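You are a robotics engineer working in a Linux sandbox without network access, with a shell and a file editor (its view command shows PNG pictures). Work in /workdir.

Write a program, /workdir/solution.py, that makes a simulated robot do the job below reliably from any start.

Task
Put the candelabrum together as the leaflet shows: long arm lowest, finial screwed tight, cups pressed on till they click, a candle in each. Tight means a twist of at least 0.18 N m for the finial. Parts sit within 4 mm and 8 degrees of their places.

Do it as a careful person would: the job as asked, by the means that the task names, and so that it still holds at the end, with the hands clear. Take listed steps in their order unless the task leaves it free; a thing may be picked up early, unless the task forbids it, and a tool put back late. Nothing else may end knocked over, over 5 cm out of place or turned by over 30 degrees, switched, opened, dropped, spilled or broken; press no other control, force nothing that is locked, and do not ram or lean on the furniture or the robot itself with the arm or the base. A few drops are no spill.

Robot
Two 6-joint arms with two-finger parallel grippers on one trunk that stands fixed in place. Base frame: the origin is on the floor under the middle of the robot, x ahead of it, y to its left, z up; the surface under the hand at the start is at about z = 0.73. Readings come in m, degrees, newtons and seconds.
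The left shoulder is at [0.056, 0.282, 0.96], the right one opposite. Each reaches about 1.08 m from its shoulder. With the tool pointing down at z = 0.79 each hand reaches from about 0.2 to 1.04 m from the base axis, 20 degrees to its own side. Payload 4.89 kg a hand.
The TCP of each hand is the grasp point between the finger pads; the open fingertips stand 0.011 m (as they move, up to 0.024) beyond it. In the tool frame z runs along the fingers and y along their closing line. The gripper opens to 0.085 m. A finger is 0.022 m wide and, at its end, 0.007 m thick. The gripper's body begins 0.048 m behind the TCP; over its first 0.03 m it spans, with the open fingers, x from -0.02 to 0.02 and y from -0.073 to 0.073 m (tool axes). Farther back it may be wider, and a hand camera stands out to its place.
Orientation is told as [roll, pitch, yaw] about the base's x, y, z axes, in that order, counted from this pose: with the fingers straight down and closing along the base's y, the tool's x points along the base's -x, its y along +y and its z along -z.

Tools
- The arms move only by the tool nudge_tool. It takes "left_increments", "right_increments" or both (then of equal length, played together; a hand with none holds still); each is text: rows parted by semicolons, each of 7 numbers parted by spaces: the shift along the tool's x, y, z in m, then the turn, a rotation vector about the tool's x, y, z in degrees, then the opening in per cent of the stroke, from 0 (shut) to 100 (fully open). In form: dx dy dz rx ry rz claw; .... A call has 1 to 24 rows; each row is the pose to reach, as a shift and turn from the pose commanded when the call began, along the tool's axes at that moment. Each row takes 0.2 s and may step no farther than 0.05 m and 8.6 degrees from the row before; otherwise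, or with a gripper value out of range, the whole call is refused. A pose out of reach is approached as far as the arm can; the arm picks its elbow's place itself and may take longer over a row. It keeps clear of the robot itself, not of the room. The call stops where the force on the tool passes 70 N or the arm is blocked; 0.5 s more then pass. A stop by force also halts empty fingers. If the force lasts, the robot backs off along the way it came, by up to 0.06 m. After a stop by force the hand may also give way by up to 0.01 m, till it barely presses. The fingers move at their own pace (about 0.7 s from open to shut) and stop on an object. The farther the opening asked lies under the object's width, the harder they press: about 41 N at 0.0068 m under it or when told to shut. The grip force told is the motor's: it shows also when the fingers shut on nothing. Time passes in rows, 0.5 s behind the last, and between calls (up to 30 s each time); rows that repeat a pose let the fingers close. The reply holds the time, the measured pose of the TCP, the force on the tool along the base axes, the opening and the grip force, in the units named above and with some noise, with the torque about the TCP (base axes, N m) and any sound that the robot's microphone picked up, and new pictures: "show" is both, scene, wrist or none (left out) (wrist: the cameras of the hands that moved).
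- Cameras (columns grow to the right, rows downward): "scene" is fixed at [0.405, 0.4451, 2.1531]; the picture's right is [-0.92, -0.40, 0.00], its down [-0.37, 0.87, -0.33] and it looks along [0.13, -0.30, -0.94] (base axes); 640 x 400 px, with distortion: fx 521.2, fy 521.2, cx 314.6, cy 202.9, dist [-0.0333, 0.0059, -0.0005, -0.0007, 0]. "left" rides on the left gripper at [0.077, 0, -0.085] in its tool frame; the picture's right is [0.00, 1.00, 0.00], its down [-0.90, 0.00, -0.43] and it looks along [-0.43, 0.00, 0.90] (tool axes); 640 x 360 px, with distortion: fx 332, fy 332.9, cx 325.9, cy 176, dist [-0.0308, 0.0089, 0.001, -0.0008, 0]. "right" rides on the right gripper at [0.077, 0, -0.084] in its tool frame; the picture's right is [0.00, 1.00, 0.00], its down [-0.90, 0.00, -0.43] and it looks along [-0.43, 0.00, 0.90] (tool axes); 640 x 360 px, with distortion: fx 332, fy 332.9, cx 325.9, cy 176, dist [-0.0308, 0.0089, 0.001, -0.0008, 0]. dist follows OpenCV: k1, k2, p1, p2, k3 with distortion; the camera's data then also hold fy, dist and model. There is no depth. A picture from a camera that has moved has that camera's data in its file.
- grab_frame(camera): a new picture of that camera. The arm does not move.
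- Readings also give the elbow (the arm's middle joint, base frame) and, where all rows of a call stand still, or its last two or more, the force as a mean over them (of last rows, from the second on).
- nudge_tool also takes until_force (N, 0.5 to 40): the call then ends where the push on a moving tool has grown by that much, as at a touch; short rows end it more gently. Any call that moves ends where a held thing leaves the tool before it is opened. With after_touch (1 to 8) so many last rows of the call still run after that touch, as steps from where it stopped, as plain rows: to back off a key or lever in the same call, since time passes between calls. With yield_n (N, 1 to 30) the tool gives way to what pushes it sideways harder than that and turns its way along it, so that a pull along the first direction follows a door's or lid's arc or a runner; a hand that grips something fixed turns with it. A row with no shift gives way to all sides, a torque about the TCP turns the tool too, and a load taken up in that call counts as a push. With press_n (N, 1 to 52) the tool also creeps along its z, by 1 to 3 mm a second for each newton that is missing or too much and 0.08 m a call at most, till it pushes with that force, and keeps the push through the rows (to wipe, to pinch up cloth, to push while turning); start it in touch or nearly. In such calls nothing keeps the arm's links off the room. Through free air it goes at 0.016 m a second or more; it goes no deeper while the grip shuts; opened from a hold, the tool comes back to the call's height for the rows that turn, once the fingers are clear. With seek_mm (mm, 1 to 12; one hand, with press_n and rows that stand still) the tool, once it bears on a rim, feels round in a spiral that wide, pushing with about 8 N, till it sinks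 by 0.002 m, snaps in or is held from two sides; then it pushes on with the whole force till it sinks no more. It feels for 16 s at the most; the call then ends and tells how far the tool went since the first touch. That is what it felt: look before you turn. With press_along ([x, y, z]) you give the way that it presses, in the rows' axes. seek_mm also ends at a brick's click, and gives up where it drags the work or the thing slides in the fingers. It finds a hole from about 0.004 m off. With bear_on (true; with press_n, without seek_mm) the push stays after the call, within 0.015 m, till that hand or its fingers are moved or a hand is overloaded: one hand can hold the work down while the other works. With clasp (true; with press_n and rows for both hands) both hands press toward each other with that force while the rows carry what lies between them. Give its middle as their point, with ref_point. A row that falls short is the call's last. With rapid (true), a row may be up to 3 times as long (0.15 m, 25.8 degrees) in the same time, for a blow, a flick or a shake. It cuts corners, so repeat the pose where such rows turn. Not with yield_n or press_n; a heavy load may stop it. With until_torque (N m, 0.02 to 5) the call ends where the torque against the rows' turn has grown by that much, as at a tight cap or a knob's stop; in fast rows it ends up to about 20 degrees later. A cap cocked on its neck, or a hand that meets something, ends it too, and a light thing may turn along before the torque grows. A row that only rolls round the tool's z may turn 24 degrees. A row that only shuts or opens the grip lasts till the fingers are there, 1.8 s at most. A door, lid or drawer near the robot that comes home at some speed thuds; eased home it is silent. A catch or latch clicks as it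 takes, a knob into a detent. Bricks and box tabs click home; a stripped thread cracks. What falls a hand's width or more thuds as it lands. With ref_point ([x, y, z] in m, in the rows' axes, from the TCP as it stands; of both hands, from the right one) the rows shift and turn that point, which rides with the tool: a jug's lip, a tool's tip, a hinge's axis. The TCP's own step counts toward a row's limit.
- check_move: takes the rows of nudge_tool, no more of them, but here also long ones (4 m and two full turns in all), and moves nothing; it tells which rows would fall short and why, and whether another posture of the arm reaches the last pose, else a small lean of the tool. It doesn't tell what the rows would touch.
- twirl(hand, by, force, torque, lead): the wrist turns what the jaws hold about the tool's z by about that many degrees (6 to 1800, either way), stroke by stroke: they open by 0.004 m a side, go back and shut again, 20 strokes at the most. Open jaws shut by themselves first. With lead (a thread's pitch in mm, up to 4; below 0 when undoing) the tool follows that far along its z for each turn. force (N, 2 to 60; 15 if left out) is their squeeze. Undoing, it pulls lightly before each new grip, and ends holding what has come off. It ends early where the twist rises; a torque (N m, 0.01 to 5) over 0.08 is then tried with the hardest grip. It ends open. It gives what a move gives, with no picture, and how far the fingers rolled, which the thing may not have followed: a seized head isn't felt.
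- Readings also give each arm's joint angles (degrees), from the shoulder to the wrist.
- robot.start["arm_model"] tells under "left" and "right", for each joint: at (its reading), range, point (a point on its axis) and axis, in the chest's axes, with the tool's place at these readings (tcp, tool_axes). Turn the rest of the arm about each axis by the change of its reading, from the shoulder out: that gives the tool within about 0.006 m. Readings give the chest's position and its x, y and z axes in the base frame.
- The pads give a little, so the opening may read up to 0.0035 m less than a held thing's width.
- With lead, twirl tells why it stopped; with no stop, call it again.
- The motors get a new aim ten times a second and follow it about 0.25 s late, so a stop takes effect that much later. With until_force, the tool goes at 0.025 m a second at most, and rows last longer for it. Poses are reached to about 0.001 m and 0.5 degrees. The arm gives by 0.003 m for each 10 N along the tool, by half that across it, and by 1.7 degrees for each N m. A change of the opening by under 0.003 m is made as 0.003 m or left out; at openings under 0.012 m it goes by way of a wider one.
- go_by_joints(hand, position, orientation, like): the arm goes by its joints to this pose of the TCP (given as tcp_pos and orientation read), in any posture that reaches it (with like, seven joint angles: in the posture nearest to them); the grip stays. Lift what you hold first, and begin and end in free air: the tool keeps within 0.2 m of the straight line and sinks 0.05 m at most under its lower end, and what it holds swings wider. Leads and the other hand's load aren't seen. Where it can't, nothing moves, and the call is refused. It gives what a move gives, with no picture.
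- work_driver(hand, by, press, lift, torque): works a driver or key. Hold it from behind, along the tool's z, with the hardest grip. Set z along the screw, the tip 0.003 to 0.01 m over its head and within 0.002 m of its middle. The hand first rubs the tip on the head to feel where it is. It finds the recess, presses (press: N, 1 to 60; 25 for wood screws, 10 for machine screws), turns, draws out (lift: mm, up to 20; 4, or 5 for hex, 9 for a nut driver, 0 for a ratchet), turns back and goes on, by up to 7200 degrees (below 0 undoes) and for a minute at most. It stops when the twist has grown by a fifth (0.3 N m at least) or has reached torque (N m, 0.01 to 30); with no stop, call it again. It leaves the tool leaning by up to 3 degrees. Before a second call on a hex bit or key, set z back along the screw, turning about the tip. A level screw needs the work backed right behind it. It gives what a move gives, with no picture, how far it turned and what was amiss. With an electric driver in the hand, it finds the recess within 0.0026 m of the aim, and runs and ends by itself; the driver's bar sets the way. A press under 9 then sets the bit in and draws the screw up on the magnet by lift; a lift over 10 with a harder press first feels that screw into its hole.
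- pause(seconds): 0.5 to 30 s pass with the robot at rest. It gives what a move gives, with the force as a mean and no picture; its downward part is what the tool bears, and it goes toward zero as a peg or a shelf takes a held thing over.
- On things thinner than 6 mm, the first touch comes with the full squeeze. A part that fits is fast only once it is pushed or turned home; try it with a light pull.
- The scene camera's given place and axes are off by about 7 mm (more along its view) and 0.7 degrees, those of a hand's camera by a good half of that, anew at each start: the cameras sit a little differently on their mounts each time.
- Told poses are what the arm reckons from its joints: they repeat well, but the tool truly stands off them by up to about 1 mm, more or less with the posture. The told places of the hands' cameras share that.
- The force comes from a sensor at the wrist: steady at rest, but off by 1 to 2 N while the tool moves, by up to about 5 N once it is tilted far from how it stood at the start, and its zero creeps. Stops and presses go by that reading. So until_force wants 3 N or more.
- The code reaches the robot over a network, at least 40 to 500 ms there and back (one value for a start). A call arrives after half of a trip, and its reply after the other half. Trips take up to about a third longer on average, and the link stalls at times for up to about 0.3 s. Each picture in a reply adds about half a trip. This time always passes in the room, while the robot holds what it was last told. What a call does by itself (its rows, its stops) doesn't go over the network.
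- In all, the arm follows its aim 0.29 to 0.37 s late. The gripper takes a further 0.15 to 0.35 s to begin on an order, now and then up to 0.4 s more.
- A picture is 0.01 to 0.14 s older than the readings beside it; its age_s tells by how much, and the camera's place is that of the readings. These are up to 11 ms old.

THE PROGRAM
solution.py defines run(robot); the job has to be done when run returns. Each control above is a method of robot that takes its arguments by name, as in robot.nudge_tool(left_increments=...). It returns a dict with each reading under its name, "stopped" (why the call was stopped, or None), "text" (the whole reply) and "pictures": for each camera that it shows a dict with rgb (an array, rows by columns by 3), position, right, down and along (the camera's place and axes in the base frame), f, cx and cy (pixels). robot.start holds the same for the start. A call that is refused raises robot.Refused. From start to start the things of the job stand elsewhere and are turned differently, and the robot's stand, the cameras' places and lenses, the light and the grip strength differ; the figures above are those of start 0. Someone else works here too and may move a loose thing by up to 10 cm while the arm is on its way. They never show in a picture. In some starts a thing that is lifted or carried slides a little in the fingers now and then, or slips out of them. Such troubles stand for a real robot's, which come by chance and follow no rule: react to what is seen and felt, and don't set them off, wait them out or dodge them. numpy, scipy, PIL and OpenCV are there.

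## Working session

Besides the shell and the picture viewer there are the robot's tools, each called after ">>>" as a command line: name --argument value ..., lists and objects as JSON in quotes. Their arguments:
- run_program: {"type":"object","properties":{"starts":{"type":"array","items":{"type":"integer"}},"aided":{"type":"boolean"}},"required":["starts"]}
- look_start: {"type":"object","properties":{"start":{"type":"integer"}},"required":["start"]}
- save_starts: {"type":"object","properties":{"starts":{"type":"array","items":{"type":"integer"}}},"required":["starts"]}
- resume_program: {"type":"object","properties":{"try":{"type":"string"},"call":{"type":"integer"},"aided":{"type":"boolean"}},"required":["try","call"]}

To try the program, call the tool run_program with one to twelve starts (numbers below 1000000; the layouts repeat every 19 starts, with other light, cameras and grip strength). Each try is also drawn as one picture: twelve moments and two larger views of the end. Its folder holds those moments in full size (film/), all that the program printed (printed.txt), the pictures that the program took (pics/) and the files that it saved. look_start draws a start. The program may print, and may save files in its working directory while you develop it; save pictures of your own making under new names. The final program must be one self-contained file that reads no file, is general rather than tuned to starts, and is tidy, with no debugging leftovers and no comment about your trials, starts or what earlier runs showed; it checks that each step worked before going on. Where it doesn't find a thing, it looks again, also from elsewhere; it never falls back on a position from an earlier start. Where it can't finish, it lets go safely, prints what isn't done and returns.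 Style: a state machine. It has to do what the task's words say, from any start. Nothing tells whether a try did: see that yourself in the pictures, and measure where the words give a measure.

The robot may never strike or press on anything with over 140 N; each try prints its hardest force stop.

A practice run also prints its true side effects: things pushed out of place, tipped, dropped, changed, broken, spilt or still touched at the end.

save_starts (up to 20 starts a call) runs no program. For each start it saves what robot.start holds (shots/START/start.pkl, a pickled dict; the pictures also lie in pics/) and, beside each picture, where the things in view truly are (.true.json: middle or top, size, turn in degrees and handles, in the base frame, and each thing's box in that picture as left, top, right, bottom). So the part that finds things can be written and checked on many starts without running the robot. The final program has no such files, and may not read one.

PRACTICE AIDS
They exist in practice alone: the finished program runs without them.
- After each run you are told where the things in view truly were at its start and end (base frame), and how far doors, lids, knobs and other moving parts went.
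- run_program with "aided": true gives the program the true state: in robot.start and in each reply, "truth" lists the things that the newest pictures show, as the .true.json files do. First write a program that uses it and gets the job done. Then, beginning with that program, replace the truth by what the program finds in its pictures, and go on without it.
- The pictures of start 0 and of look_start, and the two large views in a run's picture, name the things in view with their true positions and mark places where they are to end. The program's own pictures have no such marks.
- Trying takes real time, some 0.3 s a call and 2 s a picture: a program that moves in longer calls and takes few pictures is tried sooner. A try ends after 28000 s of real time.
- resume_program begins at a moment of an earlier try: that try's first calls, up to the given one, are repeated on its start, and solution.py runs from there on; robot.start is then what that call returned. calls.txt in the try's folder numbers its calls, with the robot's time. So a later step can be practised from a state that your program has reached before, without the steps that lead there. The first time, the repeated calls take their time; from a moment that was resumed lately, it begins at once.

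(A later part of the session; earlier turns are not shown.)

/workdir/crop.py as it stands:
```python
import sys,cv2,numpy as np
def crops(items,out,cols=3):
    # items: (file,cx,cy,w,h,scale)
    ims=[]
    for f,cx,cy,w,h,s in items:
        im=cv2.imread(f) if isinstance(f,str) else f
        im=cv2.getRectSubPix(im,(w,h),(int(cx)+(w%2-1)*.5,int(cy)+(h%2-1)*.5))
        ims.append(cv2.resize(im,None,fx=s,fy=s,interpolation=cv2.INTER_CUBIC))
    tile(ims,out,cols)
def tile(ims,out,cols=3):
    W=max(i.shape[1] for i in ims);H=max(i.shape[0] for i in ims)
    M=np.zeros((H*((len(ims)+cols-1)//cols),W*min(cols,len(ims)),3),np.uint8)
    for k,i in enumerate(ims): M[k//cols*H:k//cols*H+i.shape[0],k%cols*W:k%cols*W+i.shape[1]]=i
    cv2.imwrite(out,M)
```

```bash
cd /workdir; ls; ls dev runs; cat dev/p1_geom.py
```

```text
cal4.pkl
crop.py
dev
mont.py
out.sh
pics
runs
shots
solution.py
start0
t1.py
t2.py
t3.py
t4.py
t5.py
v
vt.py
dev:
base.py
e1.py
e2.py
e3.py
e4.py
e5.py
p1_geom.py
p2_view.py
x_hand.py

runs:
002_start1
003_start3
004_start3
005_start3
006_start3
007_start3
008_start3
009_start3
import math

import cv2
import numpy as np
from scipy.spatial.transform import Rotation

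MM = 0.001
EX, EY, EZ = np.eye(3)
POINTING_DOWN = np.diag([-1.0, 1.0, -1.0])


# ---------------------------------------------------------------- geometry

def norm(v):
    return float(np.linalg.norm(v))


def unit(v):
    v = np.asarray(v, float)
    return v / max(norm(v), 1e-12)


def flat(v):
    return np.array([v[0], v[1], 0.0])


def wrap(angle, period=360.0):
    return (angle + period / 2) % period - period / 2


def heading(v):
    return math.degrees(math.atan2(v[1], v[0]))


def toward(angle):
    return np.array([math.cos(math.radians(angle)), math.sin(math.radians(angle)), 0.0])


def angle_between(a, b):
    return math.degrees(math.acos(np.clip(unit(a) @ unit(b), -1, 1)))


def turn(axis, angle):
    return cv2.Rodrigues(unit(axis) * math.radians(angle))[0]


def shortest_turn(a, b):
    """The smallest rotation that takes direction a to direction b."""
    axis = np.cross(a, b)
    if norm(axis) < 1e-9:
        axis = axes_along(a)[:, 0]
    return turn(axis, angle_between(a, b))


def axes_along(z, x=None):
    """Right-handed axes with the given z and an x as near to the given one as can be."""
    z = unit(z)
    if x is None:
        x = EX if abs(z[0]) < 0.8 else EY
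    x = unit(x - z * (z @ x))
    return np.column_stack([x, np.cross(z, x), z])


class Pose:
    """A rigid transform: axes R and origin p."""

    def __init__(self, R=None, p=(0, 0, 0)):
        self.R = np.eye(3) if R is None else np.array(R, float)
        self.p = np.array(p, float)

    def __matmul__(self, other):
        return Pose(self.R @ other.R, self.R @ other.p + self.p)

    def __call__(self, points):
        return np.asarray(points, float) @ self.R.T + self.p

    def inverse(self):
        return Pose(self.R.T, -self.R.T @ self.p)

    def shifted(self, by):
        return Pose(self.R, self.p + by)

    def turned(self, R, about):
        return Pose(R @ self.R, R @ (self.p - about) + about)

    def stepped(self, step):
        """Moved by a shift and a rotation vector, both in its own axes."""
        return self @ Pose(cv2.Rodrigues(np.array(step[3:], float))[0], step[:3])

    def step_to(self, other):
        d = self.inverse() @ other
        return np.r_[d.p, Rotation.from_matrix(d.R).as_rotvec()]

    x = property(lambda self: self.R[:, 0])
    y = property(lambda self: self.R[:, 1])
    z = property(lambda self: self.R[:, 2])


class Shape:
    """A part as a union of cone frusta and boxes, with the edges that can show in a picture.

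    It is built in millimetres and kept in metres."""

    def __init__(self, colour="brass", spacing=1.0):
        self.colour, self.spacing = colour, spacing * MM
        self.cones, self.boxes = [], []
        self.edges, self.limbs = [], []

    def ring(self, centre, radius, axis=EZ, crease=True):
        n = max(12, round(2 * math.pi * radius * MM / self.spacing))
        t = np.arange(n) * 2 * math.pi / n
        u, v, _ = axes_along(axis).T
        radial = np.outer(np.cos(t), u) + np.outer(np.sin(t), v)
        points = (np.array(centre) + radius * radial) * MM
        self.edges.append(np.c_[points, np.cross(unit(axis), radial), np.full(n, crease)])
        return self

    def line(self, a, b):
        a, b = np.array(a) * MM, np.array(b) * MM
        n = max(2, round(norm(b - a) / self.spacing + 0.01))
        points = a + np.outer((np.arange(n) + 0.5) / n, b - a)
        self.edges.append(np.c_[points, np.tile(unit(b - a), (n, 1)), np.ones(n)])
        return self

    def square(self, half_x, half_y, z, centre=(0, 0)):
        corners = [(centre[0] + i * half_x, centre[1] + j * half_y, z)
                   for i, j in ((1, 1), (-1, 1), (-1, -1), (1, -1))]
        for k in range(4):
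            self.line(corners[k - 1], corners[k])
        return self

    def cone(self, a, b, r0, r1):
        a, b = np.array(a) * MM, np.array(b) * MM
        length = norm(b - a)
        n = max(1, round(length / self.spacing + 0.01))
        self.limbs.append(np.c_[np.full(n, len(self.cones)), (np.arange(n) + 0.5) / n * length])
        self.cones.append(np.r_[a, unit(b - a), length, r0 * MM, (r1 - r0) * MM / length])
        return self

    def lathe(self, profile, x=0.0, creases=()):
        """A turned solid from (radius, height) pairs; creases lists the pairs that show as edges."""
        for (r0, z0), (r1, z1) in zip(profile, profile[1:]):
            if z1 > z0:
                self.cone((x, 0, z0), (x, 0, z1), r0, r1)
        for k, (r, z) in enumerate(profile):
            self.ring((x, 0, z), r, crease=k in creases)
        return self

    def tube(self, path, radius):
        for a, b in zip(path, path[1:]):
            self.cone(a, b, radius, radius)
        return self

    def box(self, low, high):
        low, high = np.array(low, float), np.array(high, float)
        self.boxes.append(np.array([low, high]) * MM)
        half, centre = (high - low) / 2, (high + low) / 2
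        self.square(half[0], half[1], low[2], centre).square(half[0], half[1], high[2], centre)
        for x in (low[0], high[0]):
            for y in (low[1], high[1]):
                self.line((x, y, low[2]), (x, y, high[2]))
        return self

    def done(self):
        self.cones = np.array(self.cones).reshape(-1, 9)
        self.edges = np.vstack(self.edges)
        self.limbs = np.vstack(self.limbs) if self.limbs else np.zeros((0, 2))
        self.hull = self.edges[:, :3]
        self.middle = (self.hull.min(0) + self.hull.max(0)) / 2
        self.reach = float(np.linalg.norm(self.hull - self.middle, axis=1).max())
        return self

    def entry(self, eye, rays):
        """How far along each unit ray from the eye the shape begins; inf where it misses."""
        nearest = np.full(len(rays), np.inf)
        with np.errstate(all="ignore"):
            if len(self.cones):
                base, axis = self.cones[:, :3], self.cones[:, 3:6]
                length, r0, slope = self.cones[:, 6:].T
                o = eye - base
                oz, dz = (o * axis).sum(1), rays @ axis.T
                ra, rb = r0 + slope * oz, slope * dz
                a = 1 - dz * dz - rb * rb
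                b = rays @ o.T - oz * dz - ra * rb
                c = (o * o).sum(1) - oz * oz - ra * ra
                ends = -oz / dz, (length - oz) / dz
                t0, t1 = np.minimum(*ends), np.maximum(*ends)
                wall = (-b - np.sqrt(b * b - a * c)) / a
                t = np.where((a * t0 + 2 * b) * t0 + c <= 0, t0,
                             np.where((wall >= t0) & (wall <= t1), wall, np.inf))
                nearest = np.where(t > 0, t, np.inf).min(1)
            for low, high in self.boxes:
                ends = (low - eye) / rays, (high - eye) / rays
                t0, t1 = np.minimum(*ends).max(1), np.maximum(*ends).min(1)
                nearest = np.minimum(nearest, np.where((t0 <= t1) & (t0 > 0), t0, np.inf))
        return nearest

    def edges_from(self, eye):
        """Rows of point, tangent and crease flag: the fixed edges and the cones' limbs."""
        if not len(self.limbs):
            return self.edges
        cone, s = self.cones[self.limbs[:, 0].astype(int)], self.limbs[:, 1:]
        base, axis, r0, slope = cone[:, :3], cone[:, 3:6], cone[:, 7:8], cone[:, 8:9]
        o = eye - base
        oz = (o * axis).sum(1, keepdims=True)
        u = o - oz * axis
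        rho = np.linalg.norm(u, axis=1, keepdims=True) + 1e-9
        u /= rho
        cos = np.clip((r0 + slope * oz) / rho, -1, 1)
        rows = [self.edges]
        for side in (-1, 1):
            radial = cos * u + side * np.sqrt(1 - cos * cos) * np.cross(axis, u)
            rows.append(np.c_[base + s * axis + (r0 + slope * s) * radial, axis + slope * radial,
                              np.zeros(len(s))])
        return np.vstack(rows)
```

```bash
cd /workdir; cat dev/p2_view.py; cat dev/x_hand.py; cat vt.py
```

```text
# ---------------------------------------------------------------- pictures

class View:
    """One picture with its camera. The mount is the correction to the camera's told place."""

    def __init__(self, picture, mount=None):
        axes = np.column_stack([picture[k] for k in ("right", "down", "along")])
        u, _, vt = np.linalg.svd(axes)
        self.told = Pose(u @ vt, picture["position"])
        self.set_mount(mount or Pose())
        self.focal = np.array([picture["f"], picture.get("fy", picture["f"])], float)
        self.centre = np.array([picture["cx"], picture["cy"]], float)
        self.dist = np.array(picture.get("dist", np.zeros(5)), float)
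        self.rgb = cv2.GaussianBlur(np.asarray(picture["rgb"], np.float32), (0, 0), 0.6)
        self.height, self.width = self.rgb.shape[:2]
        self.covered = np.zeros((self.height, self.width), np.float32)
        self.classify()

    def set_mount(self, mount):
        self.camera = self.told @ mount
        self.eye = self.camera.p

    def classify(self):
        """Maps from 0 to 1 of how much each pixel looks like each material."""
        some = self.rgb.reshape(-1, 3)[::11]
        top, low = some.max(1), some.min(1)
        grey = some[(top > 50) & (top < 230) & (top - low < 0.3 * top)]
        if len(grey) < 50:
            grey = np.full((1, 3), 120.0)
        white = np.median(grey / grey[:, 1:2], axis=0)
        level = float(np.median(grey[:, 1]))
        r, g, b = cv2.split((self.rgb / white).astype(np.float32))
        self.yellow = (g - b) / (g + b + 8)
        self.red = (r - g) / (r + g + 8)
        self.light = g / level
        glare = ramp(self.rgb[..., :2].min(2), 215, 245)
        self.maps = {"brass": np.maximum(ramp(self.yellow, 0.10, 0.36), glare),
                     "black": 1 - ramp(self.light, 0.25, 0.85)}

    def project(self, points):
        return self.project_local((np.asarray(points, float) - self.eye) @ self.camera.R)

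    def project_local(self, q):
        xy = q[..., :2] / np.maximum(q[..., 2:], 1e-3)
        return self.distort(np.clip(xy, -1.6, 1.6)) * self.focal + self.centre

    def distort(self, xy):
        k1, k2, p1, p2, k3 = self.dist
        x, y = xy[..., 0], xy[..., 1]
        r2 = x * x + y * y
        gain = 1 + r2 * (k1 + r2 * (k2 + r2 * k3))
        return np.stack([x * gain + 2 * p1 * x * y + p2 * (r2 + 2 * x * x),
                         y * gain + 2 * p2 * x * y + p1 * (r2 + 2 * y * y)], -1)

    def rays(self, pixels):
        target = (np.asarray(pixels, float) - self.centre) / self.focal
        xy = target.copy()
        for _ in range(4):
            xy += target - self.distort(xy)
        d = np.concatenate([xy, np.ones(xy.shape[:-1] + (1,))], -1) @ self.camera.R.T
        return d / np.linalg.norm(d, axis=-1, keepdims=True)

    def at_height(self, pixels, z):
        d = self.rays(pixels)
        return self.eye + d * ((z - self.eye[2]) / np.minimum(d[..., 2:], -0.02))

    def shows(self, pixels, margin=2):
        inside = ((pixels >= margin) & (pixels <= np.array([self.width, self.height]) - 1 - margin)).all(-1)
        return inside & (sample(self.covered, pixels) < 0.01)


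def ramp(values, low, high):
    return np.clip((values - low) / (high - low), 0, 1).astype(np.float32)


def sample(image, pixels):
    """Bilinear samples of an image at an array of (column, row) pairs."""
    pixels = np.asarray(pixels, np.float32)
    count = pixels.size // 2
    grid = np.zeros((count // 1024 + 1, 1024, 2), np.float32)
    grid.reshape(-1, 2)[:count] = pixels.reshape(-1, 2)
    out = cv2.remap(image, grid, None, cv2.INTER_LINEAR, borderMode=cv2.BORDER_REPLICATE)
    return out.reshape((-1,) + image.shape[2:])[:count].reshape(pixels.shape[:-1] + image.shape[2:])


class Contour:
    """The edge points of a shape that a view shows, with their pixels and outward normals."""

    def __init__(self, shape, pose, view, creases=True, stride=1, blockers=()):
        eye = pose.inverse()(view.eye)
        rows = shape.edges_from(eye)
        index = np.arange(0, len(rows), stride)
        points, tangents, crease = rows[index, :3], rows[index, 3:6], rows[index, 6] > 0
        sight = points - eye
        depth = np.linalg.norm(sight, axis=1, keepdims=True)
        sight /= depth
        across = np.cross(sight, tangents)
        size = np.linalg.norm(across, axis=1, keepdims=True)
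        across /= size + 1e-9
        near = shape.entry(eye, sight + across * 4e-4)
        far = shape.entry(eye, sight - across * 4e-4)
        outline = np.isfinite(near) != np.isfinite(far)
        across[np.isfinite(near)] *= -1
        keep = outline | (crease & creases & (np.maximum(near, far) > depth[:, 0] - 0.4 * MM))
        keep &= size[:, 0] > 0.2
        for other, other_pose in blockers:
            keep &= other.entry(other_pose.inverse()(view.eye), sight @ (pose.R.T @ other_pose.R)) > depth[:, 0]
        pixels = view.project(pose(points))
        self.total = int((keep & outline).sum())
        keep &= view.shows(pixels)
        self.index, self.points, self.pixels = index[keep], points[keep], pixels[keep]
        self.outline = outline[keep]
        normals = view.project(pose(self.points + across[keep] * 1e-4)) - self.pixels
        self.normals = normals / (np.linalg.norm(normals, axis=1, keepdims=True) + 1e-12)

    def measure(self, view, colour, span):
        """How far along each normal the picture's edge lies (pixels), and how much to trust it."""
        steps = np.arange(-span - 2.5, span + 2.6, 0.5)
        line = self.pixels[:, None] + steps[:, None] * self.normals[:, None]
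        rgb = sample(view.rgb, line)
        slope = np.linalg.norm(rgb[:, 6:-4] - rgb[:, 4:-6], axis=2)
        strength = slope / (slope + 12)
        if colour:
            kind = sample(view.maps[colour], line)
            drop = np.clip((kind[:, 2:-8] - kind[:, 10:] + kind[:, :-10] - kind[:, 9:-1]) / 2, 0, 1)
            strength = np.where(self.outline[:, None], strength * drop, strength * 0.6)
        offsets = steps[5:-5]
        peak = np.zeros_like(slope, bool)
        peak[:, 1:-1] = (slope[:, 1:-1] >= slope[:, :-2]) & (slope[:, 1:-1] > slope[:, 2:])
        score = strength * peak * np.exp(-0.5 * (offsets / span) ** 2)
        rows, best = np.arange(len(score)), np.clip(score.argmax(1), 1, len(offsets) - 2)
        a, b, c = (slope[rows, best + k] for k in (-1, 0, 1))
        found = offsets[best] + np.clip(0.25 * (c - a) / np.maximum(2 * b - a - c, 1e-6), -0.25, 0.25)
        trust = (strength * peak)[rows, best]
        trust *= view.shows(self.pixels + found[:, None] * self.normals)
        return found, np.where(trust > 0.08, trust, 0)
import pickle
np.set_printoptions(precision=3,suppress=True,linewidth=200)
def tool_axes(yaw,lean=0.0,lean_heading=0.0):
    """lean: the tool's top leans toward lean_heading"""
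    return turn(toward(lean_heading+90),lean)@turn(EZ,yaw)@POINTING_DOWN
def split(R):
    tilt=shortest_turn(-EZ,R[:,2]); yaw=heading(-(tilt.T@R)[:,0])
    return Rotation.from_matrix(tilt).as_rotvec(),yaw
def tip(o): return math.sqrt(0.057**2-(o/2-0.0052)**2)-0.0327
class H:
    state={}
    def __init__(s,robot,side):
        s.r=robot; s.side=side; H.state.update(robot.start); s.opening=min(0.085,s.get('grip_width')); 
        if s.get('grip_force')>5: s.opening=0.0
        s.aim=s.pose
    def get(s,k): return H.state[s.side+'_'+k]
    @property
    def pose(s): return Pose(Rotation.from_euler('xyz',s.get('orientation'),degrees=True).as_matrix()@POINTING_DOWN,s.get('tcp_pos'))
    def call(s,name,**k):
        o=getattr(s.r,name)(**k); H.state.update(o)
        extra=[l for l in o['text'].split('\n') if not l.startswith(('left_','right_','chest','clock','left joints','right joints'))]
        if extra and name!='grab_frame': print('   >>',name,[e[:260] for e in extra])
        return o
    def rows(s,steps,show='none',**k):
        t=';'.join(' '.join('%.5f'%v for v in np.r_[r[:3],np.degrees(r[3:6]),s.opening/0.085*100]) for r in steps)
        o=s.call('nudge_tool',**{s.side+'_increments':t},show=show,**k)
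        s.aim=s.pose if (o['stopped'] or 'press_n' in k or 'yield_n' in k) else s.aim.stepped(steps[-1])
        return o
    def go(s,goal,opening=None,step=0.045,rstep=8,hold=0,**k):
        if opening is not None: s.opening=opening
        while True:
            a=s.aim; (t0,y0),(t1,y1)=split(a.R),split(goal.R)
            n=max(1,math.ceil(max(norm(goal.p-a.p)/step,(np.degrees(norm(t1-t0))+abs(y1-y0))/rstep)))
            m=min(n,20)
            P=[Pose(Rotation.from_rotvec(t0+(t1-t0)*i/n).as_matrix()@turn(EZ,y0+(y1-y0)*i/n)@POINTING_DOWN,a.p+(goal.p-a.p)*i/n) for i in range(1,m+1)]
            o=s.rows([a.step_to(p) for p in P+[P[-1]]*hold],**k)
            if m==n or o['stopped']: return o
    def fine(s,goal):
        s.go(goal)
        for i in range(2):
            s.call('pause',seconds=0.7); e=s.aim.step_to(s.pose)
            if norm(e[:3])<0.0008 and norm(e[3:])<0.006: break
            print('  fine',e[:3]*1000,np.degrees(e[3:])); s.aim=s.aim.stepped(e*.7); s.go(goal)
    def by(s,d,step=0.045,hold=0,**k): return s.go(s.aim.shifted(np.array(d,float)),step=step,hold=hold,**k)
    def grip(s,o):
        s.opening=o; s.rows([np.zeros(6)]); print('  grip',o,'->',s.get('grip_width'),s.get('grip_force'))
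    def show(s,tag=''):
        print(tag,'t',H.state['clock'],s.pose.p*1000,s.get('orientation'),'F',s.get('force'),'T',s.get('wrist_torque'),'w',s.get('grip_width'),s.get('grip_force'),'j',s.get('joint angles'))
    def snap(s,tag,cam=None):
        s.call('pause',seconds=0.7); cam=cam or s.side
        o=s.r.grab_frame(camera=cam); p=o['pictures'][cam]
        pickle.dump((p,o.get('truth'),{k:v for k,v in H.state.items() if k not in('pictures','truth')}),open(f'snap_{tag}.pkl','wb'))
        cv2.imwrite(f'snap_{tag}.png',p['rgb'][...,::-1]); return o
def truth(o,name):
    for t in o.get('truth') or []:
        if t['name']==name: print('   truth',name,t['centre'],t['yaw'],t['tilt'])

def stand(R,base,a,rad,ac,hc,spot,phi=58,name=''):
    """lying part with origin base, axis a -> stand it at spot"""
    h=unit(-EZ+a*a[2]); ph=math.radians(phi)
    z=-math.cos(ph)*a+math.sin(ph)*h; x=math.sin(ph)*a+math.cos(ph)*h
    G=Pose(axes_along(z,x),base+ac*a+hc*h-z*tip(2*rad))
    print('grasp',G.p,split(G.R))
    R.go(G.shifted(EZ*0.15),2*rad+0.016); R.go(G.stepped([0,0,-0.04,0,0,0])); R.fine(G); R.grip(0.015); R.show('g')
    held=R.pose.inverse()@Pose(axes_along(a),base)
    R.by([0,0,0.16]); R.snap(name+'held')
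    Rt=tool_axes(-90,phi,-90); T=Pose(Rt,spot-Rt@held.p)
    R.go(T.shifted(EZ*0.16)); R.show('above'); R.fine(T.shifted(EZ*0.01)); R.go(T.shifted(-EZ*0.004),step=0.002,until_force=4); R.show('set'); print('dz',R.pose.p[2]-T.p[2])
    R.grip(2*rad+0.014); R.go(R.aim.stepped([0,0,-0.03,0,0,0]).shifted(EZ*0.04)); o=R.snap(name+'stood'); truth(o,name[:-1]); R.by([0,0,0.05])
# offline helpers
import pickle,glob,os,sys,json
for f in sorted(glob.glob('/workdir/dev/p[1-4]_*.py')): exec(open(f).read())
from crop import tile
def rpy(r,p,y): return Rotation.from_euler('xyz',[r,p,y],degrees=True).as_matrix()@POINTING_DOWN
def snap(run,tag,hand,mount=None):
    p,truth,last=pickle.load(open(glob.glob(f'/workdir/runs/{run:03d}_*/snap_{tag}.pkl')[0],'rb'))
    v=View(p,mount); v.raw=p['rgb']; v.hand=hand; v.tool=Pose(rpy(*last[hand+'_orientation']),last[hand+'_tcp_pos']); v.opening=last[hand+'_grip_width']; v.truth=truth
    return v
def overlay(v,items,scale=4,pad=15,box=None,size=None):
    cs=[Contour(s,p,v) for s,p in items]
    P=np.vstack([c.pixels for c in cs])
    if box is None:
        if len(P)==0: return np.zeros((10,10,3),np.uint8)
        lo=np.maximum(P.min(0)-pad,0).astype(int); hi=np.minimum(P.max(0)+pad,[v.width,v.height]).astype(int)
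    else: lo,hi=np.array(box[:2]),np.array(box[2:])
    if size: scale=size/max(hi-lo)
    raw=getattr(v,'raw',np.clip(v.rgb,0,255).astype(np.uint8))
    im=cv2.resize(np.ascontiguousarray(raw[lo[1]:hi[1],lo[0]:hi[0],::-1]),None,fx=scale,fy=scale,interpolation=cv2.INTER_CUBIC)
    for c in cs:
        for p,o in zip(c.pixels,c.outline):
            q=((p-lo+0.5)*scale-0.5)*16
            cv2.circle(im,(int(q[0]),int(q[1])),14,(0,255,0) if o else (255,255,0),-1,cv2.LINE_AA,4)
    return im
def bundle(build,dims,free,poses,obs,mounts,fit_mounts=(),spans=(6,4,3,2,2,1.5,1.5),posefree=None,verbose=True):
    """build(dims)->dict name->Shape ; obs: list of (view,shapename,posekey); posefree: key->list of dof"""
    dims=dict(dims); poses=dict(poses); mounts=dict(mounts)
    for span in spans:
        S=build(dims); SP=[build({**dims,k:dims[k]+1e-3}) for k in free]
        cols={}; n=len(free)
        for k in poses:
            d=posefree[k]; cols[k]=(n,d); n+=len(d)
        for h in fit_mounts: cols[h]=(n,range(6)); n+=6
        Js=[];rs=[];ws=[]
        for v,sn,pk in obs:
            v.set_mount(mounts[v.hand]); s=S[sn]; P=poses[pk]
            c=Contour(s,P,v); 
            if len(c.pixels)<3: continue
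            f,w=c.measure(v,s.colour,span); J=np.zeros((len(f),n)); eye=P.inverse()(v.eye)
            d=lambda px:((px-c.pixels)*c.normals).sum(1)
            for i,sp in enumerate(SP):
                E=sp[sn].edges_from(eye)
                if len(E)==len(s.edges_from(eye)): J[:,i]=d(v.project(P(E[c.index,:3])))/1e-3
            o,dof=cols[pk]
            for i,k in enumerate(dof): J[:,o+i]=d(v.project(P.stepped(np.eye(6)[k]*1e-6)(c.points)))/1e-3
            if v.hand in fit_mounts:
                o,dof=cols[v.hand]
                for k in range(6):
                    v.set_mount(mounts[v.hand].stepped(np.eye(6)[k]*1e-6)); J[:,o+k]=d(v.project(P(c.points)))/1e-3
                v.set_mount(mounts[v.hand])
            Js.append(J);rs.append(f);ws.append(w)
        J=np.vstack(Js);r=np.concatenate(rs);w=np.concatenate(ws);x=np.zeros(n)
        for it in range(6):
            e=r-J@x; W=w/(1+(e/(span/(2 if it<2 else 4)))**2)
            lam=np.full(n,1e-3); lam[:len(free)]=0.5
            x=np.linalg.solve(J.T@(J*W[:,None])+np.diag(lam),J.T@(W*r))
        for i,k in enumerate(free): dims[k]+=x[i]
        for k in poses:
            o,dof=cols[k]; st=np.zeros(6); st[list(dof)]=x[o:o+len(dof)]*1e-3; poses[k]=poses[k].stepped(st)
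        for h in fit_mounts: o,_=cols[h]; mounts[h]=mounts[h].stepped(x[o:o+6]*1e-3)
    if verbose:
        print('med res',np.median(abs(e[w>0])).round(3),'n',(w>0).sum(),len(w)); print({k:round(float(x),2) for k,x in dims.items()})
        for k,p in poses.items(): print(k,p.p.round(4),'yaw %.1f'%heading(p.x),'z',p.z.round(3))
        for h in fit_mounts: s=Pose().step_to(mounts[h]); print(h,(s[:3]*1e3).round(2),np.degrees(s[3:]).round(3))
    for v,_,_ in obs: v.set_mount(mounts[v.hand])
    return dims,poses,mounts
```

```bash
cd /workdir; cat dev/e5.py; cat dev/e3.py; cat t4.py t5.py; cat out.sh mont.py crop.py; ls v | head -80; cat shots/0/pics/000_scene.true.json | head -c 3000
```

```text
def run(robot):
    L,R=H(robot,'left'),H(robot,'right')
    for i in range(4):
        o=R.call('twirl',hand='right',by=720,lead=1.5,torque=0.25); R.show('tw'); print({k:v for k,v in o.items() if not k.startswith(('left','right','chest','text','pict','truth'))})
        q=R.snap(f'tw{i}'); truth(q,'finial'); truth(q,'candelabrum foot')
        if 'tight' in o['text'] or o['stopped']: break
def run(robot):
    b=Bot(robot); h='right'
    np.set_printoptions(precision=2,suppress=True,linewidth=200)
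    b.move(h,[0.65,-0.1,0.9])
    o=robot.grab_frame(camera=h); print(list(o.keys()), o['text'][:300])
    c0=o['pictures'][h]['position']
    T=[]
    for i in range(10):
        o=robot.pause(seconds=0.5); T.append(np.r_[np.array(o[h+'_tcp_pos'])*1000,o[h+'_orientation'],o[h+'_force'],o[h+'_wrist_torque'],o[h+'_grip_width']*1000])
    T=np.array(T); print(T.mean(0),T.std(0)); print(o['text'][-600:])
    for i in range(3):
        p=robot.grab_frame(camera=h)['pictures'][h]; print((p['position']-c0)*1000,p['right']*1000,p['along']*1000)
    for d in ([.0005,0,0],[.0005,0,0],[-.0005,0,0],[-.0005,0,0],[0,.0003,0],[0,-.0003,0],[0,0,.001],[0,0,-.001],[.04,0,0],[-.04,0,0],[0,.04,0],[0,-.04,0],[0,0,-.04],[0,0,.04]):
        o=robot.nudge_tool(right_increments='%f %f %f 0 0 0 100'%tuple(d),show='wrist'); p=o['pictures'][h]
        q=robot.pause(seconds=1); p2=robot.grab_frame(camera=h)['pictures'][h]
        print(np.array(d)*1000,np.array(o[h+'_tcp_pos'])*1000-T.mean(0)[:3],(p['position']-c0)*1000,o[h+'_orientation'],'later',(p2['position']-c0)*1000,q[h+'_orientation'],o['clock'])
from vt import *
d0,pp=pickle.load(open('cal4.pkl','rb')); M={'left':Pose(*pp[1]),'right':Pose(*pp[2])}
def S(run,tag,h):
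    v=snap(run,tag,h,M[h]); v.covered[230:,:205]=1; v.covered[230:,435:]=1; return v
ims=[]
# cup
V=[S(4,f'cup{i}','right') for i in range(3)]+[S(3,'cup','right')]
def build(d):
    return {'c':Shape(spacing=.7).lathe([(d['rn'],0),(d['rn'],d['z1']),(d['R'],d['z2']),(d['R'],d['H'])],creases=(0,3)).ring((0,0,d['H']),d['ri']).ring((0,0,0),d['rh']).done()}
d=dict(rn=9,z1=13,R=14,z2=16,H=36,ri=11,rh=4.2)
a=toward(-97); P={'c':Pose(axes_along(a,EZ),np.array([0.7452,-0.227,0.744])-a*.018)}
O=[(v,'c','c') for v in V]
d,P,_=bundle(build,d,[],P,O,M,spans=(8,5,3),posefree={'c':[0,1,2,3,4]},verbose=False)
d,P,_=bundle(build,d,list(d),P,O,M,spans=(3,2,2,1.5,1.5),posefree={'c':[0,1,2,3,4]})
ims+=[overlay(v,[(build(d)['c'],P['c'])],size=450) for v in V[:3]]
# finial
V=[S(4,'fin0','right'),S(4,'cand0','right'),S(4,'cand1','right'),S(3,'finial','right')]
def build(d):
    return {'c':Shape(spacing=.7).lathe([(d['r0'],0),(d['R'],d['z1']),(d['R'],d['z2']),(d['rn'],d['z3']),(d['rn'],d['z4']),(d['rk'],d['z5']),(d['rt'],d['H'])],creases=()).done()}
d=dict(r0=11,R=13.3,z1=2.5,z2=15,rn=5,z3=21,z4=24,rk=7,z5=28,rt=0.7,H=41)
a=toward(-133); P={'c':Pose(axes_along(a,EZ),np.array([0.577,-0.35,0.751])-a*.0205)}
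O=[(v,'c','c') for v in V]
d,P,_=bundle(build,d,[],P,O,M,spans=(8,5,3),posefree={'c':[0,1,2,3,4]},verbose=False)
d,P,_=bundle(build,d,list(d),P,O,M,spans=(3,2,2,1.5,1.5),posefree={'c':[0,1,2,3,4]})
ims+=[overlay(v,[(build(d)['c'],P['c'])],size=450) for v in V[:3]]
# pan
V=[S(4,f'pan{i}','left') for i in range(3)]+[S(3,'pan','left')]
def build(d):
    return {'c':Shape().lathe([(d['r0'],d['z0']),(d['R'],d['z1']),(d['R'],d['H'])],creases=(2,)).done(),'i':Shape(None).ring((0,0,d['zi']),d['ri']).ring((0,0,d['zh']),d['rh']).done()}
d=dict(r0=14,z0=0,R=22.5,z1=5,H=7,zi=3,ri=12,zh=3,rh=4.3)
P={'a':Pose(None,[0.4795,0.098,0.748]),'b':Pose(None,[0.4805,0.164,0.748])}
O=[(v,s,k) for v in V for s in 'ci' for k in 'ab']
d,P,_=bundle(build,d,[],P,O,M,spans=(5,3),posefree={'a':[0,1],'b':[0,1]},verbose=False)
d,P,_=bundle(build,d,list(d),P,O,M,spans=(3,2,2,1.5,1.5),posefree={'a':[0,1],'b':[0,1]})
ims+=[overlay(v,[(build(d)[s],P['b']) for s in 'ci'],size=450) for v in V[:3]]
# candle
V=[S(4,'cand0','right'),S(4,'cand1','right'),S(3,'finial','right'),S(4,'fin0','right')]
def build(d):
    return {'c':Shape(None).lathe([(d['R'],18),(d['R'],d['z1']),(d['rt'],d['H'])],creases=(2,)).done(),'h':Shape(None).lathe([(d['ro'],0),(d['ro'],d['h'])],creases=(1,)).done()}
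d=dict(R=10,z1=82,rt=3,H=92,ro=16,h=16)
P={'a':Pose(None,[0.542,-0.42,0.738]),'b':Pose(None,[0.599,-0.42,0.738])}
O=[(v,s,k) for v in V for s in 'ch' for k in 'ab']
d,P,_=bundle(build,d,[],P,O,M,spans=(4,3),posefree={'a':[0,1],'b':[0,1]},verbose=False)
d,P,_=bundle(build,d,list(d),P,O,M,spans=(3,2,2,1.5,1.5),posefree={'a':[0,1],'b':[0,1]})
ims+=[overlay(v,[(build(d)[s],P['b']) for s in 'ch'],size=450) for v in V[:3]]
tile(ims,'v/a.png',3)
# arms
V=[S(4,f'arm{i}','left') for i in range(5)]+[S(4,'pan1','left'),S(4,'pan2','left'),S(3,'long','left'),S(3,'short','left'),S(3,'arms_side','left')]
def arm(d,L,H):
    s=Shape().box((-d['hw'],-d['hw'],0),(d['hw'],d['hw'],d['hh'])).square(d['ho'],d['ho'],d['hh'])
    for k in(-1,1):
        b=d['b']
        s.tube([(k*16,0,7)]+[(k*(L-b+b*math.sin(t)),0,7+b-b*math.cos(t)) for t in np.radians([0,30,60,90])]+[(k*L,0,H-d['dc'])],d['rr'])
        s.lathe([(d['rc'],H-d['dc']),(d['rf'],H-d['df0']),(d['rf'],H-d['df'])],k*L,creases=(2,)).lathe([(d['rp'],H-d['df']),(d['rp'],H-1),(d['rt'],H)],k*L,creases=(2,))
    return s.done()
def build(d): return {'l':arm(d,d['L'],d['H']),'s':arm(d,d['L2'],d['H2'])}
d=dict(hw=16,hh=14,ho=6.8,L=104,L2=67,H=46,H2=56,b=14,rr=4.5,rc=5,dc=23,rf=12,df0=16,df=13,rp=4,rt=3)
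P={'l':Pose(turn(EZ,-91),[0.640,0.195,0.738]),'s':Pose(turn(EZ,-91),[0.565,0.196,0.738])}
O=[(v,k,k) for v in V for k in 'ls']
d,P,_=bundle(build,d,[],P,O,M,spans=(5,3),posefree={k:[0,1,5] for k in 'ls'},verbose=False)
d,P,_=bundle(build,d,list(d),P,O,M,spans=(4,3,3,2,2,1.5,1.5),posefree={k:[0,1,5] for k in 'ls'})
tile([overlay(v,[(build(d)[k],P[k]) for k in 'ls'],size=1400) for v in (V[1],V[7])],'v/b.png',1)
from vt import *
d0,pp=pickle.load(open('cal4.pkl','rb')); M={'left':Pose(*pp[1]).stepped([0,0,0,0,0,.012]),'right':Pose(*pp[2])}
ims=[]
for tag,ax in (('g0',0),('g-90',1)):
    p,_,last=pickle.load(open(f'runs/006_start3/snap_{tag}.pkl','rb')); v=View(p,M['left'])
    T=Pose(rpy(*last['right_orientation']),last['right_tcp_pos'])
    a=np.arange(-130,130,1/3)*MM; z=np.arange(40,-280,-1/3)*MM
    A,Z=np.meshgrid(a,z); P=np.zeros(A.shape+(3,)); P[...,ax]=A; P[...,2]=Z
    im=np.clip(255*(sample(p['rgb'].astype(np.float32),v.project(T(P)))/255)**0.6,0,255).astype(np.uint8)[...,::-1].copy()
    for k in range(-120,130,20): cv2.line(im,((k+130)*3,0),((k+130)*3,960),(0,160,0),1); cv2.putText(im,str(k),((k+130)*3+2,12),0,.4,(0,255,255))
    for k in range(20,-280,-20): cv2.line(im,(0,(40-k)*3),(780,(40-k)*3),(0,160,0),1); cv2.putText(im,str(k),(2,(40-k)*3-2),0,.4,(0,255,255))
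    ims.append(im)
tile(ims,'v/a.png',2)
#!/bin/bash
d=$(ls -d /workdir/runs/* | tail -${1:-1} | head -1); echo $d; cat $d/printed.txt
import sys
from PIL import Image
def mont(files,out,cols=2,scale=1.0):
    ims=[Image.open(f).convert('RGB') for f in files]
    w=int(max(i.width for i in ims)*scale);h=int(max(i.height for i in ims)*scale)
    rows=(len(ims)+cols-1)//cols
    M=Image.new('RGB',(w*cols,h*rows))
    for k,i in enumerate(ims):
        M.paste(i.resize((int(i.width*scale),int(i.height*scale)),Image.LANCZOS),((k%cols)*w,(k//cols)*h))
    M.save(out)
if __name__=='__main__':
    mont(sys.argv[4:],sys.argv[1],int(sys.argv[2]),float(sys.argv[3]))
import sys,cv2,numpy as np
def crops(items,out,cols=3):
    # items: (file,cx,cy,w,h,scale)
    ims=[]
    for f,cx,cy,w,h,s in items:
        im=cv2.imread(f) if isinstance(f,str) else f
        im=cv2.getRectSubPix(im,(w,h),(int(cx)+(w%2-1)*.5,int(cy)+(h%2-1)*.5))
        ims.append(cv2.resize(im,None,fx=s,fy=s,interpolation=cv2.INTER_CUBIC))
    tile(ims,out,cols)
def tile(ims,out,cols=3):
    W=max(i.shape[1] for i in ims);H=max(i.shape[0] for i in ims)
    M=np.zeros((H*((len(ims)+cols-1)//cols),W*min(cols,len(ims)),3),np.uint8)
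    for k,i in enumerate(ims): M[k//cols*H:k//cols*H+i.shape[0],k%cols*W:k%cols*W+i.shape[1]]=i
    cv2.imwrite(out,M)
a.png
b.png
{"time_s": 0.0, "things": [{"name": "candelabrum foot", "centre": [0.763, 0.026, 0.785], "size": [0.132, 0.132, 0.11], "yaw": -24.0, "tilt": 0, "foot_top_z": [0.73, 0.84], "box": [235, 175, 280, 220]}, {"name": "long arm", "centre": [0.714, 0.282, 0.761], "size": [0.232, 0.032, 0.046], "yaw": -98.0, "tilt": 0, "foot_top_z": [0.738, 0.784], "box": [204, 246, 257, 320]}, {"name": "short arm", "centre": [0.626, 0.215, 0.766], "size": [0.158, 0.032, 0.056], "yaw": 100.0, "tilt": 0, "foot_top_z": [0.738, 0.794], "box": [260, 276, 271, 301]}, {"name": "drip pan", "centre": [0.57, 0.402, 0.751], "size": [0.045, 0.045, 0.007], "yaw": -98.0, "tilt": 0, "foot_top_z": [0.748, 0.755], "box": [252, 338, 270, 357]}, {"name": "dinner candle", "centre": [0.585, -0.32, 0.788], "size": [0.021, 0.02, 0.1], "yaw": -90.0, "tilt": 0, "foot_top_z": [0.738, 0.838], "box": [356, 105, 365, 124]}, {"name": "drip pan", "centre": [0.561, 0.337, 0.751], "size": [0.045, 0.045, 0.007], "yaw": -98.0, "tilt": 0, "foot_top_z": [0.748, 0.755], "box": [266, 317, 283, 334]}, {"name": "dinner candle", "centre": [0.642, -0.32, 0.788], "size": [0.021, 0.02, 0.1], "yaw": -90.0, "tilt": 0, "foot_top_z": [0.738, 0.838], "box": [339, 99, 347, 117]}, {"name": "drip pan", "centre": [0.551, 0.271, 0.751], "size": [0.045, 0.045, 0.007], "yaw": -98.0, "tilt": 0, "foot_top_z": [0.748, 0.755], "box": [282, 298, 296, 314]}, {"name": "dinner candle", "centre": [0.699, -0.32, 0.788], "size": [0.021, 0.02, 0.1], "yaw": -90.0, "tilt": 0, "foot_top_z": [0.738, 0.838], "box": [322, 92, 329, 109]}, {"name": "drip pan", "centre": [0.542, 0.206, 0.751], "size": [0.045, 0.045, 0.007], "yaw": -98.0, "tilt":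 0, "foot_top_z": [0.748, 0.755]}, {"name": "dinner candle", "centre": [0.756, -0.32, 0.788], "size": [0.021, 0.02, 0.1], "yaw": -90.0, "tilt": 0, "foot_top_z": [0.738, 0.838], "box": [305, 85, 312, 104]}, {"name": "finial", "centre": [0.602, -0.117, 0.74], "size": [0.028, 0.027, 0.041], "yaw": -161.0, "tilt": 113, "foot_top_z": [0.716, 0.764], "box": [323, 174, 335, 184]}, {"name": "candle cup", "centre": [0.541, -0.196, 0.746], "size": [0.029, 0.028, 0.036], "yaw": -109.0, "tilt": 96, "foot_top_z": [0.73, 0.762], "box": [351, 155, 365, 170]}, {"name": "candle cup", "centre": [0.842, -0.398, 0.745], "size": [0.029, 0.028, 0.036], "yaw": -48.0, "tilt": 90, "foot_top_z": [0.728, 0.761], "box": [288, 68, 300, 79]}, {"name": "candle cup", "centre": [0.828, -0.241, 0.744], "size": [0.029, 0.028, 0.036], "yaw": -106.0, "tilt": 90, "foot_top_z": [0.73, 0.758], "box": [270, 110, 285, 122]}, {"name": "candle cup", "centre": [0.829, -0.12, 0.744], "size": [0.029, 0.028, 0.036], "yaw": 18.0, "tilt": 90, "foot_top_z": [0.73, 0.758], "box": [255, 140, 265, 155]}]}
```

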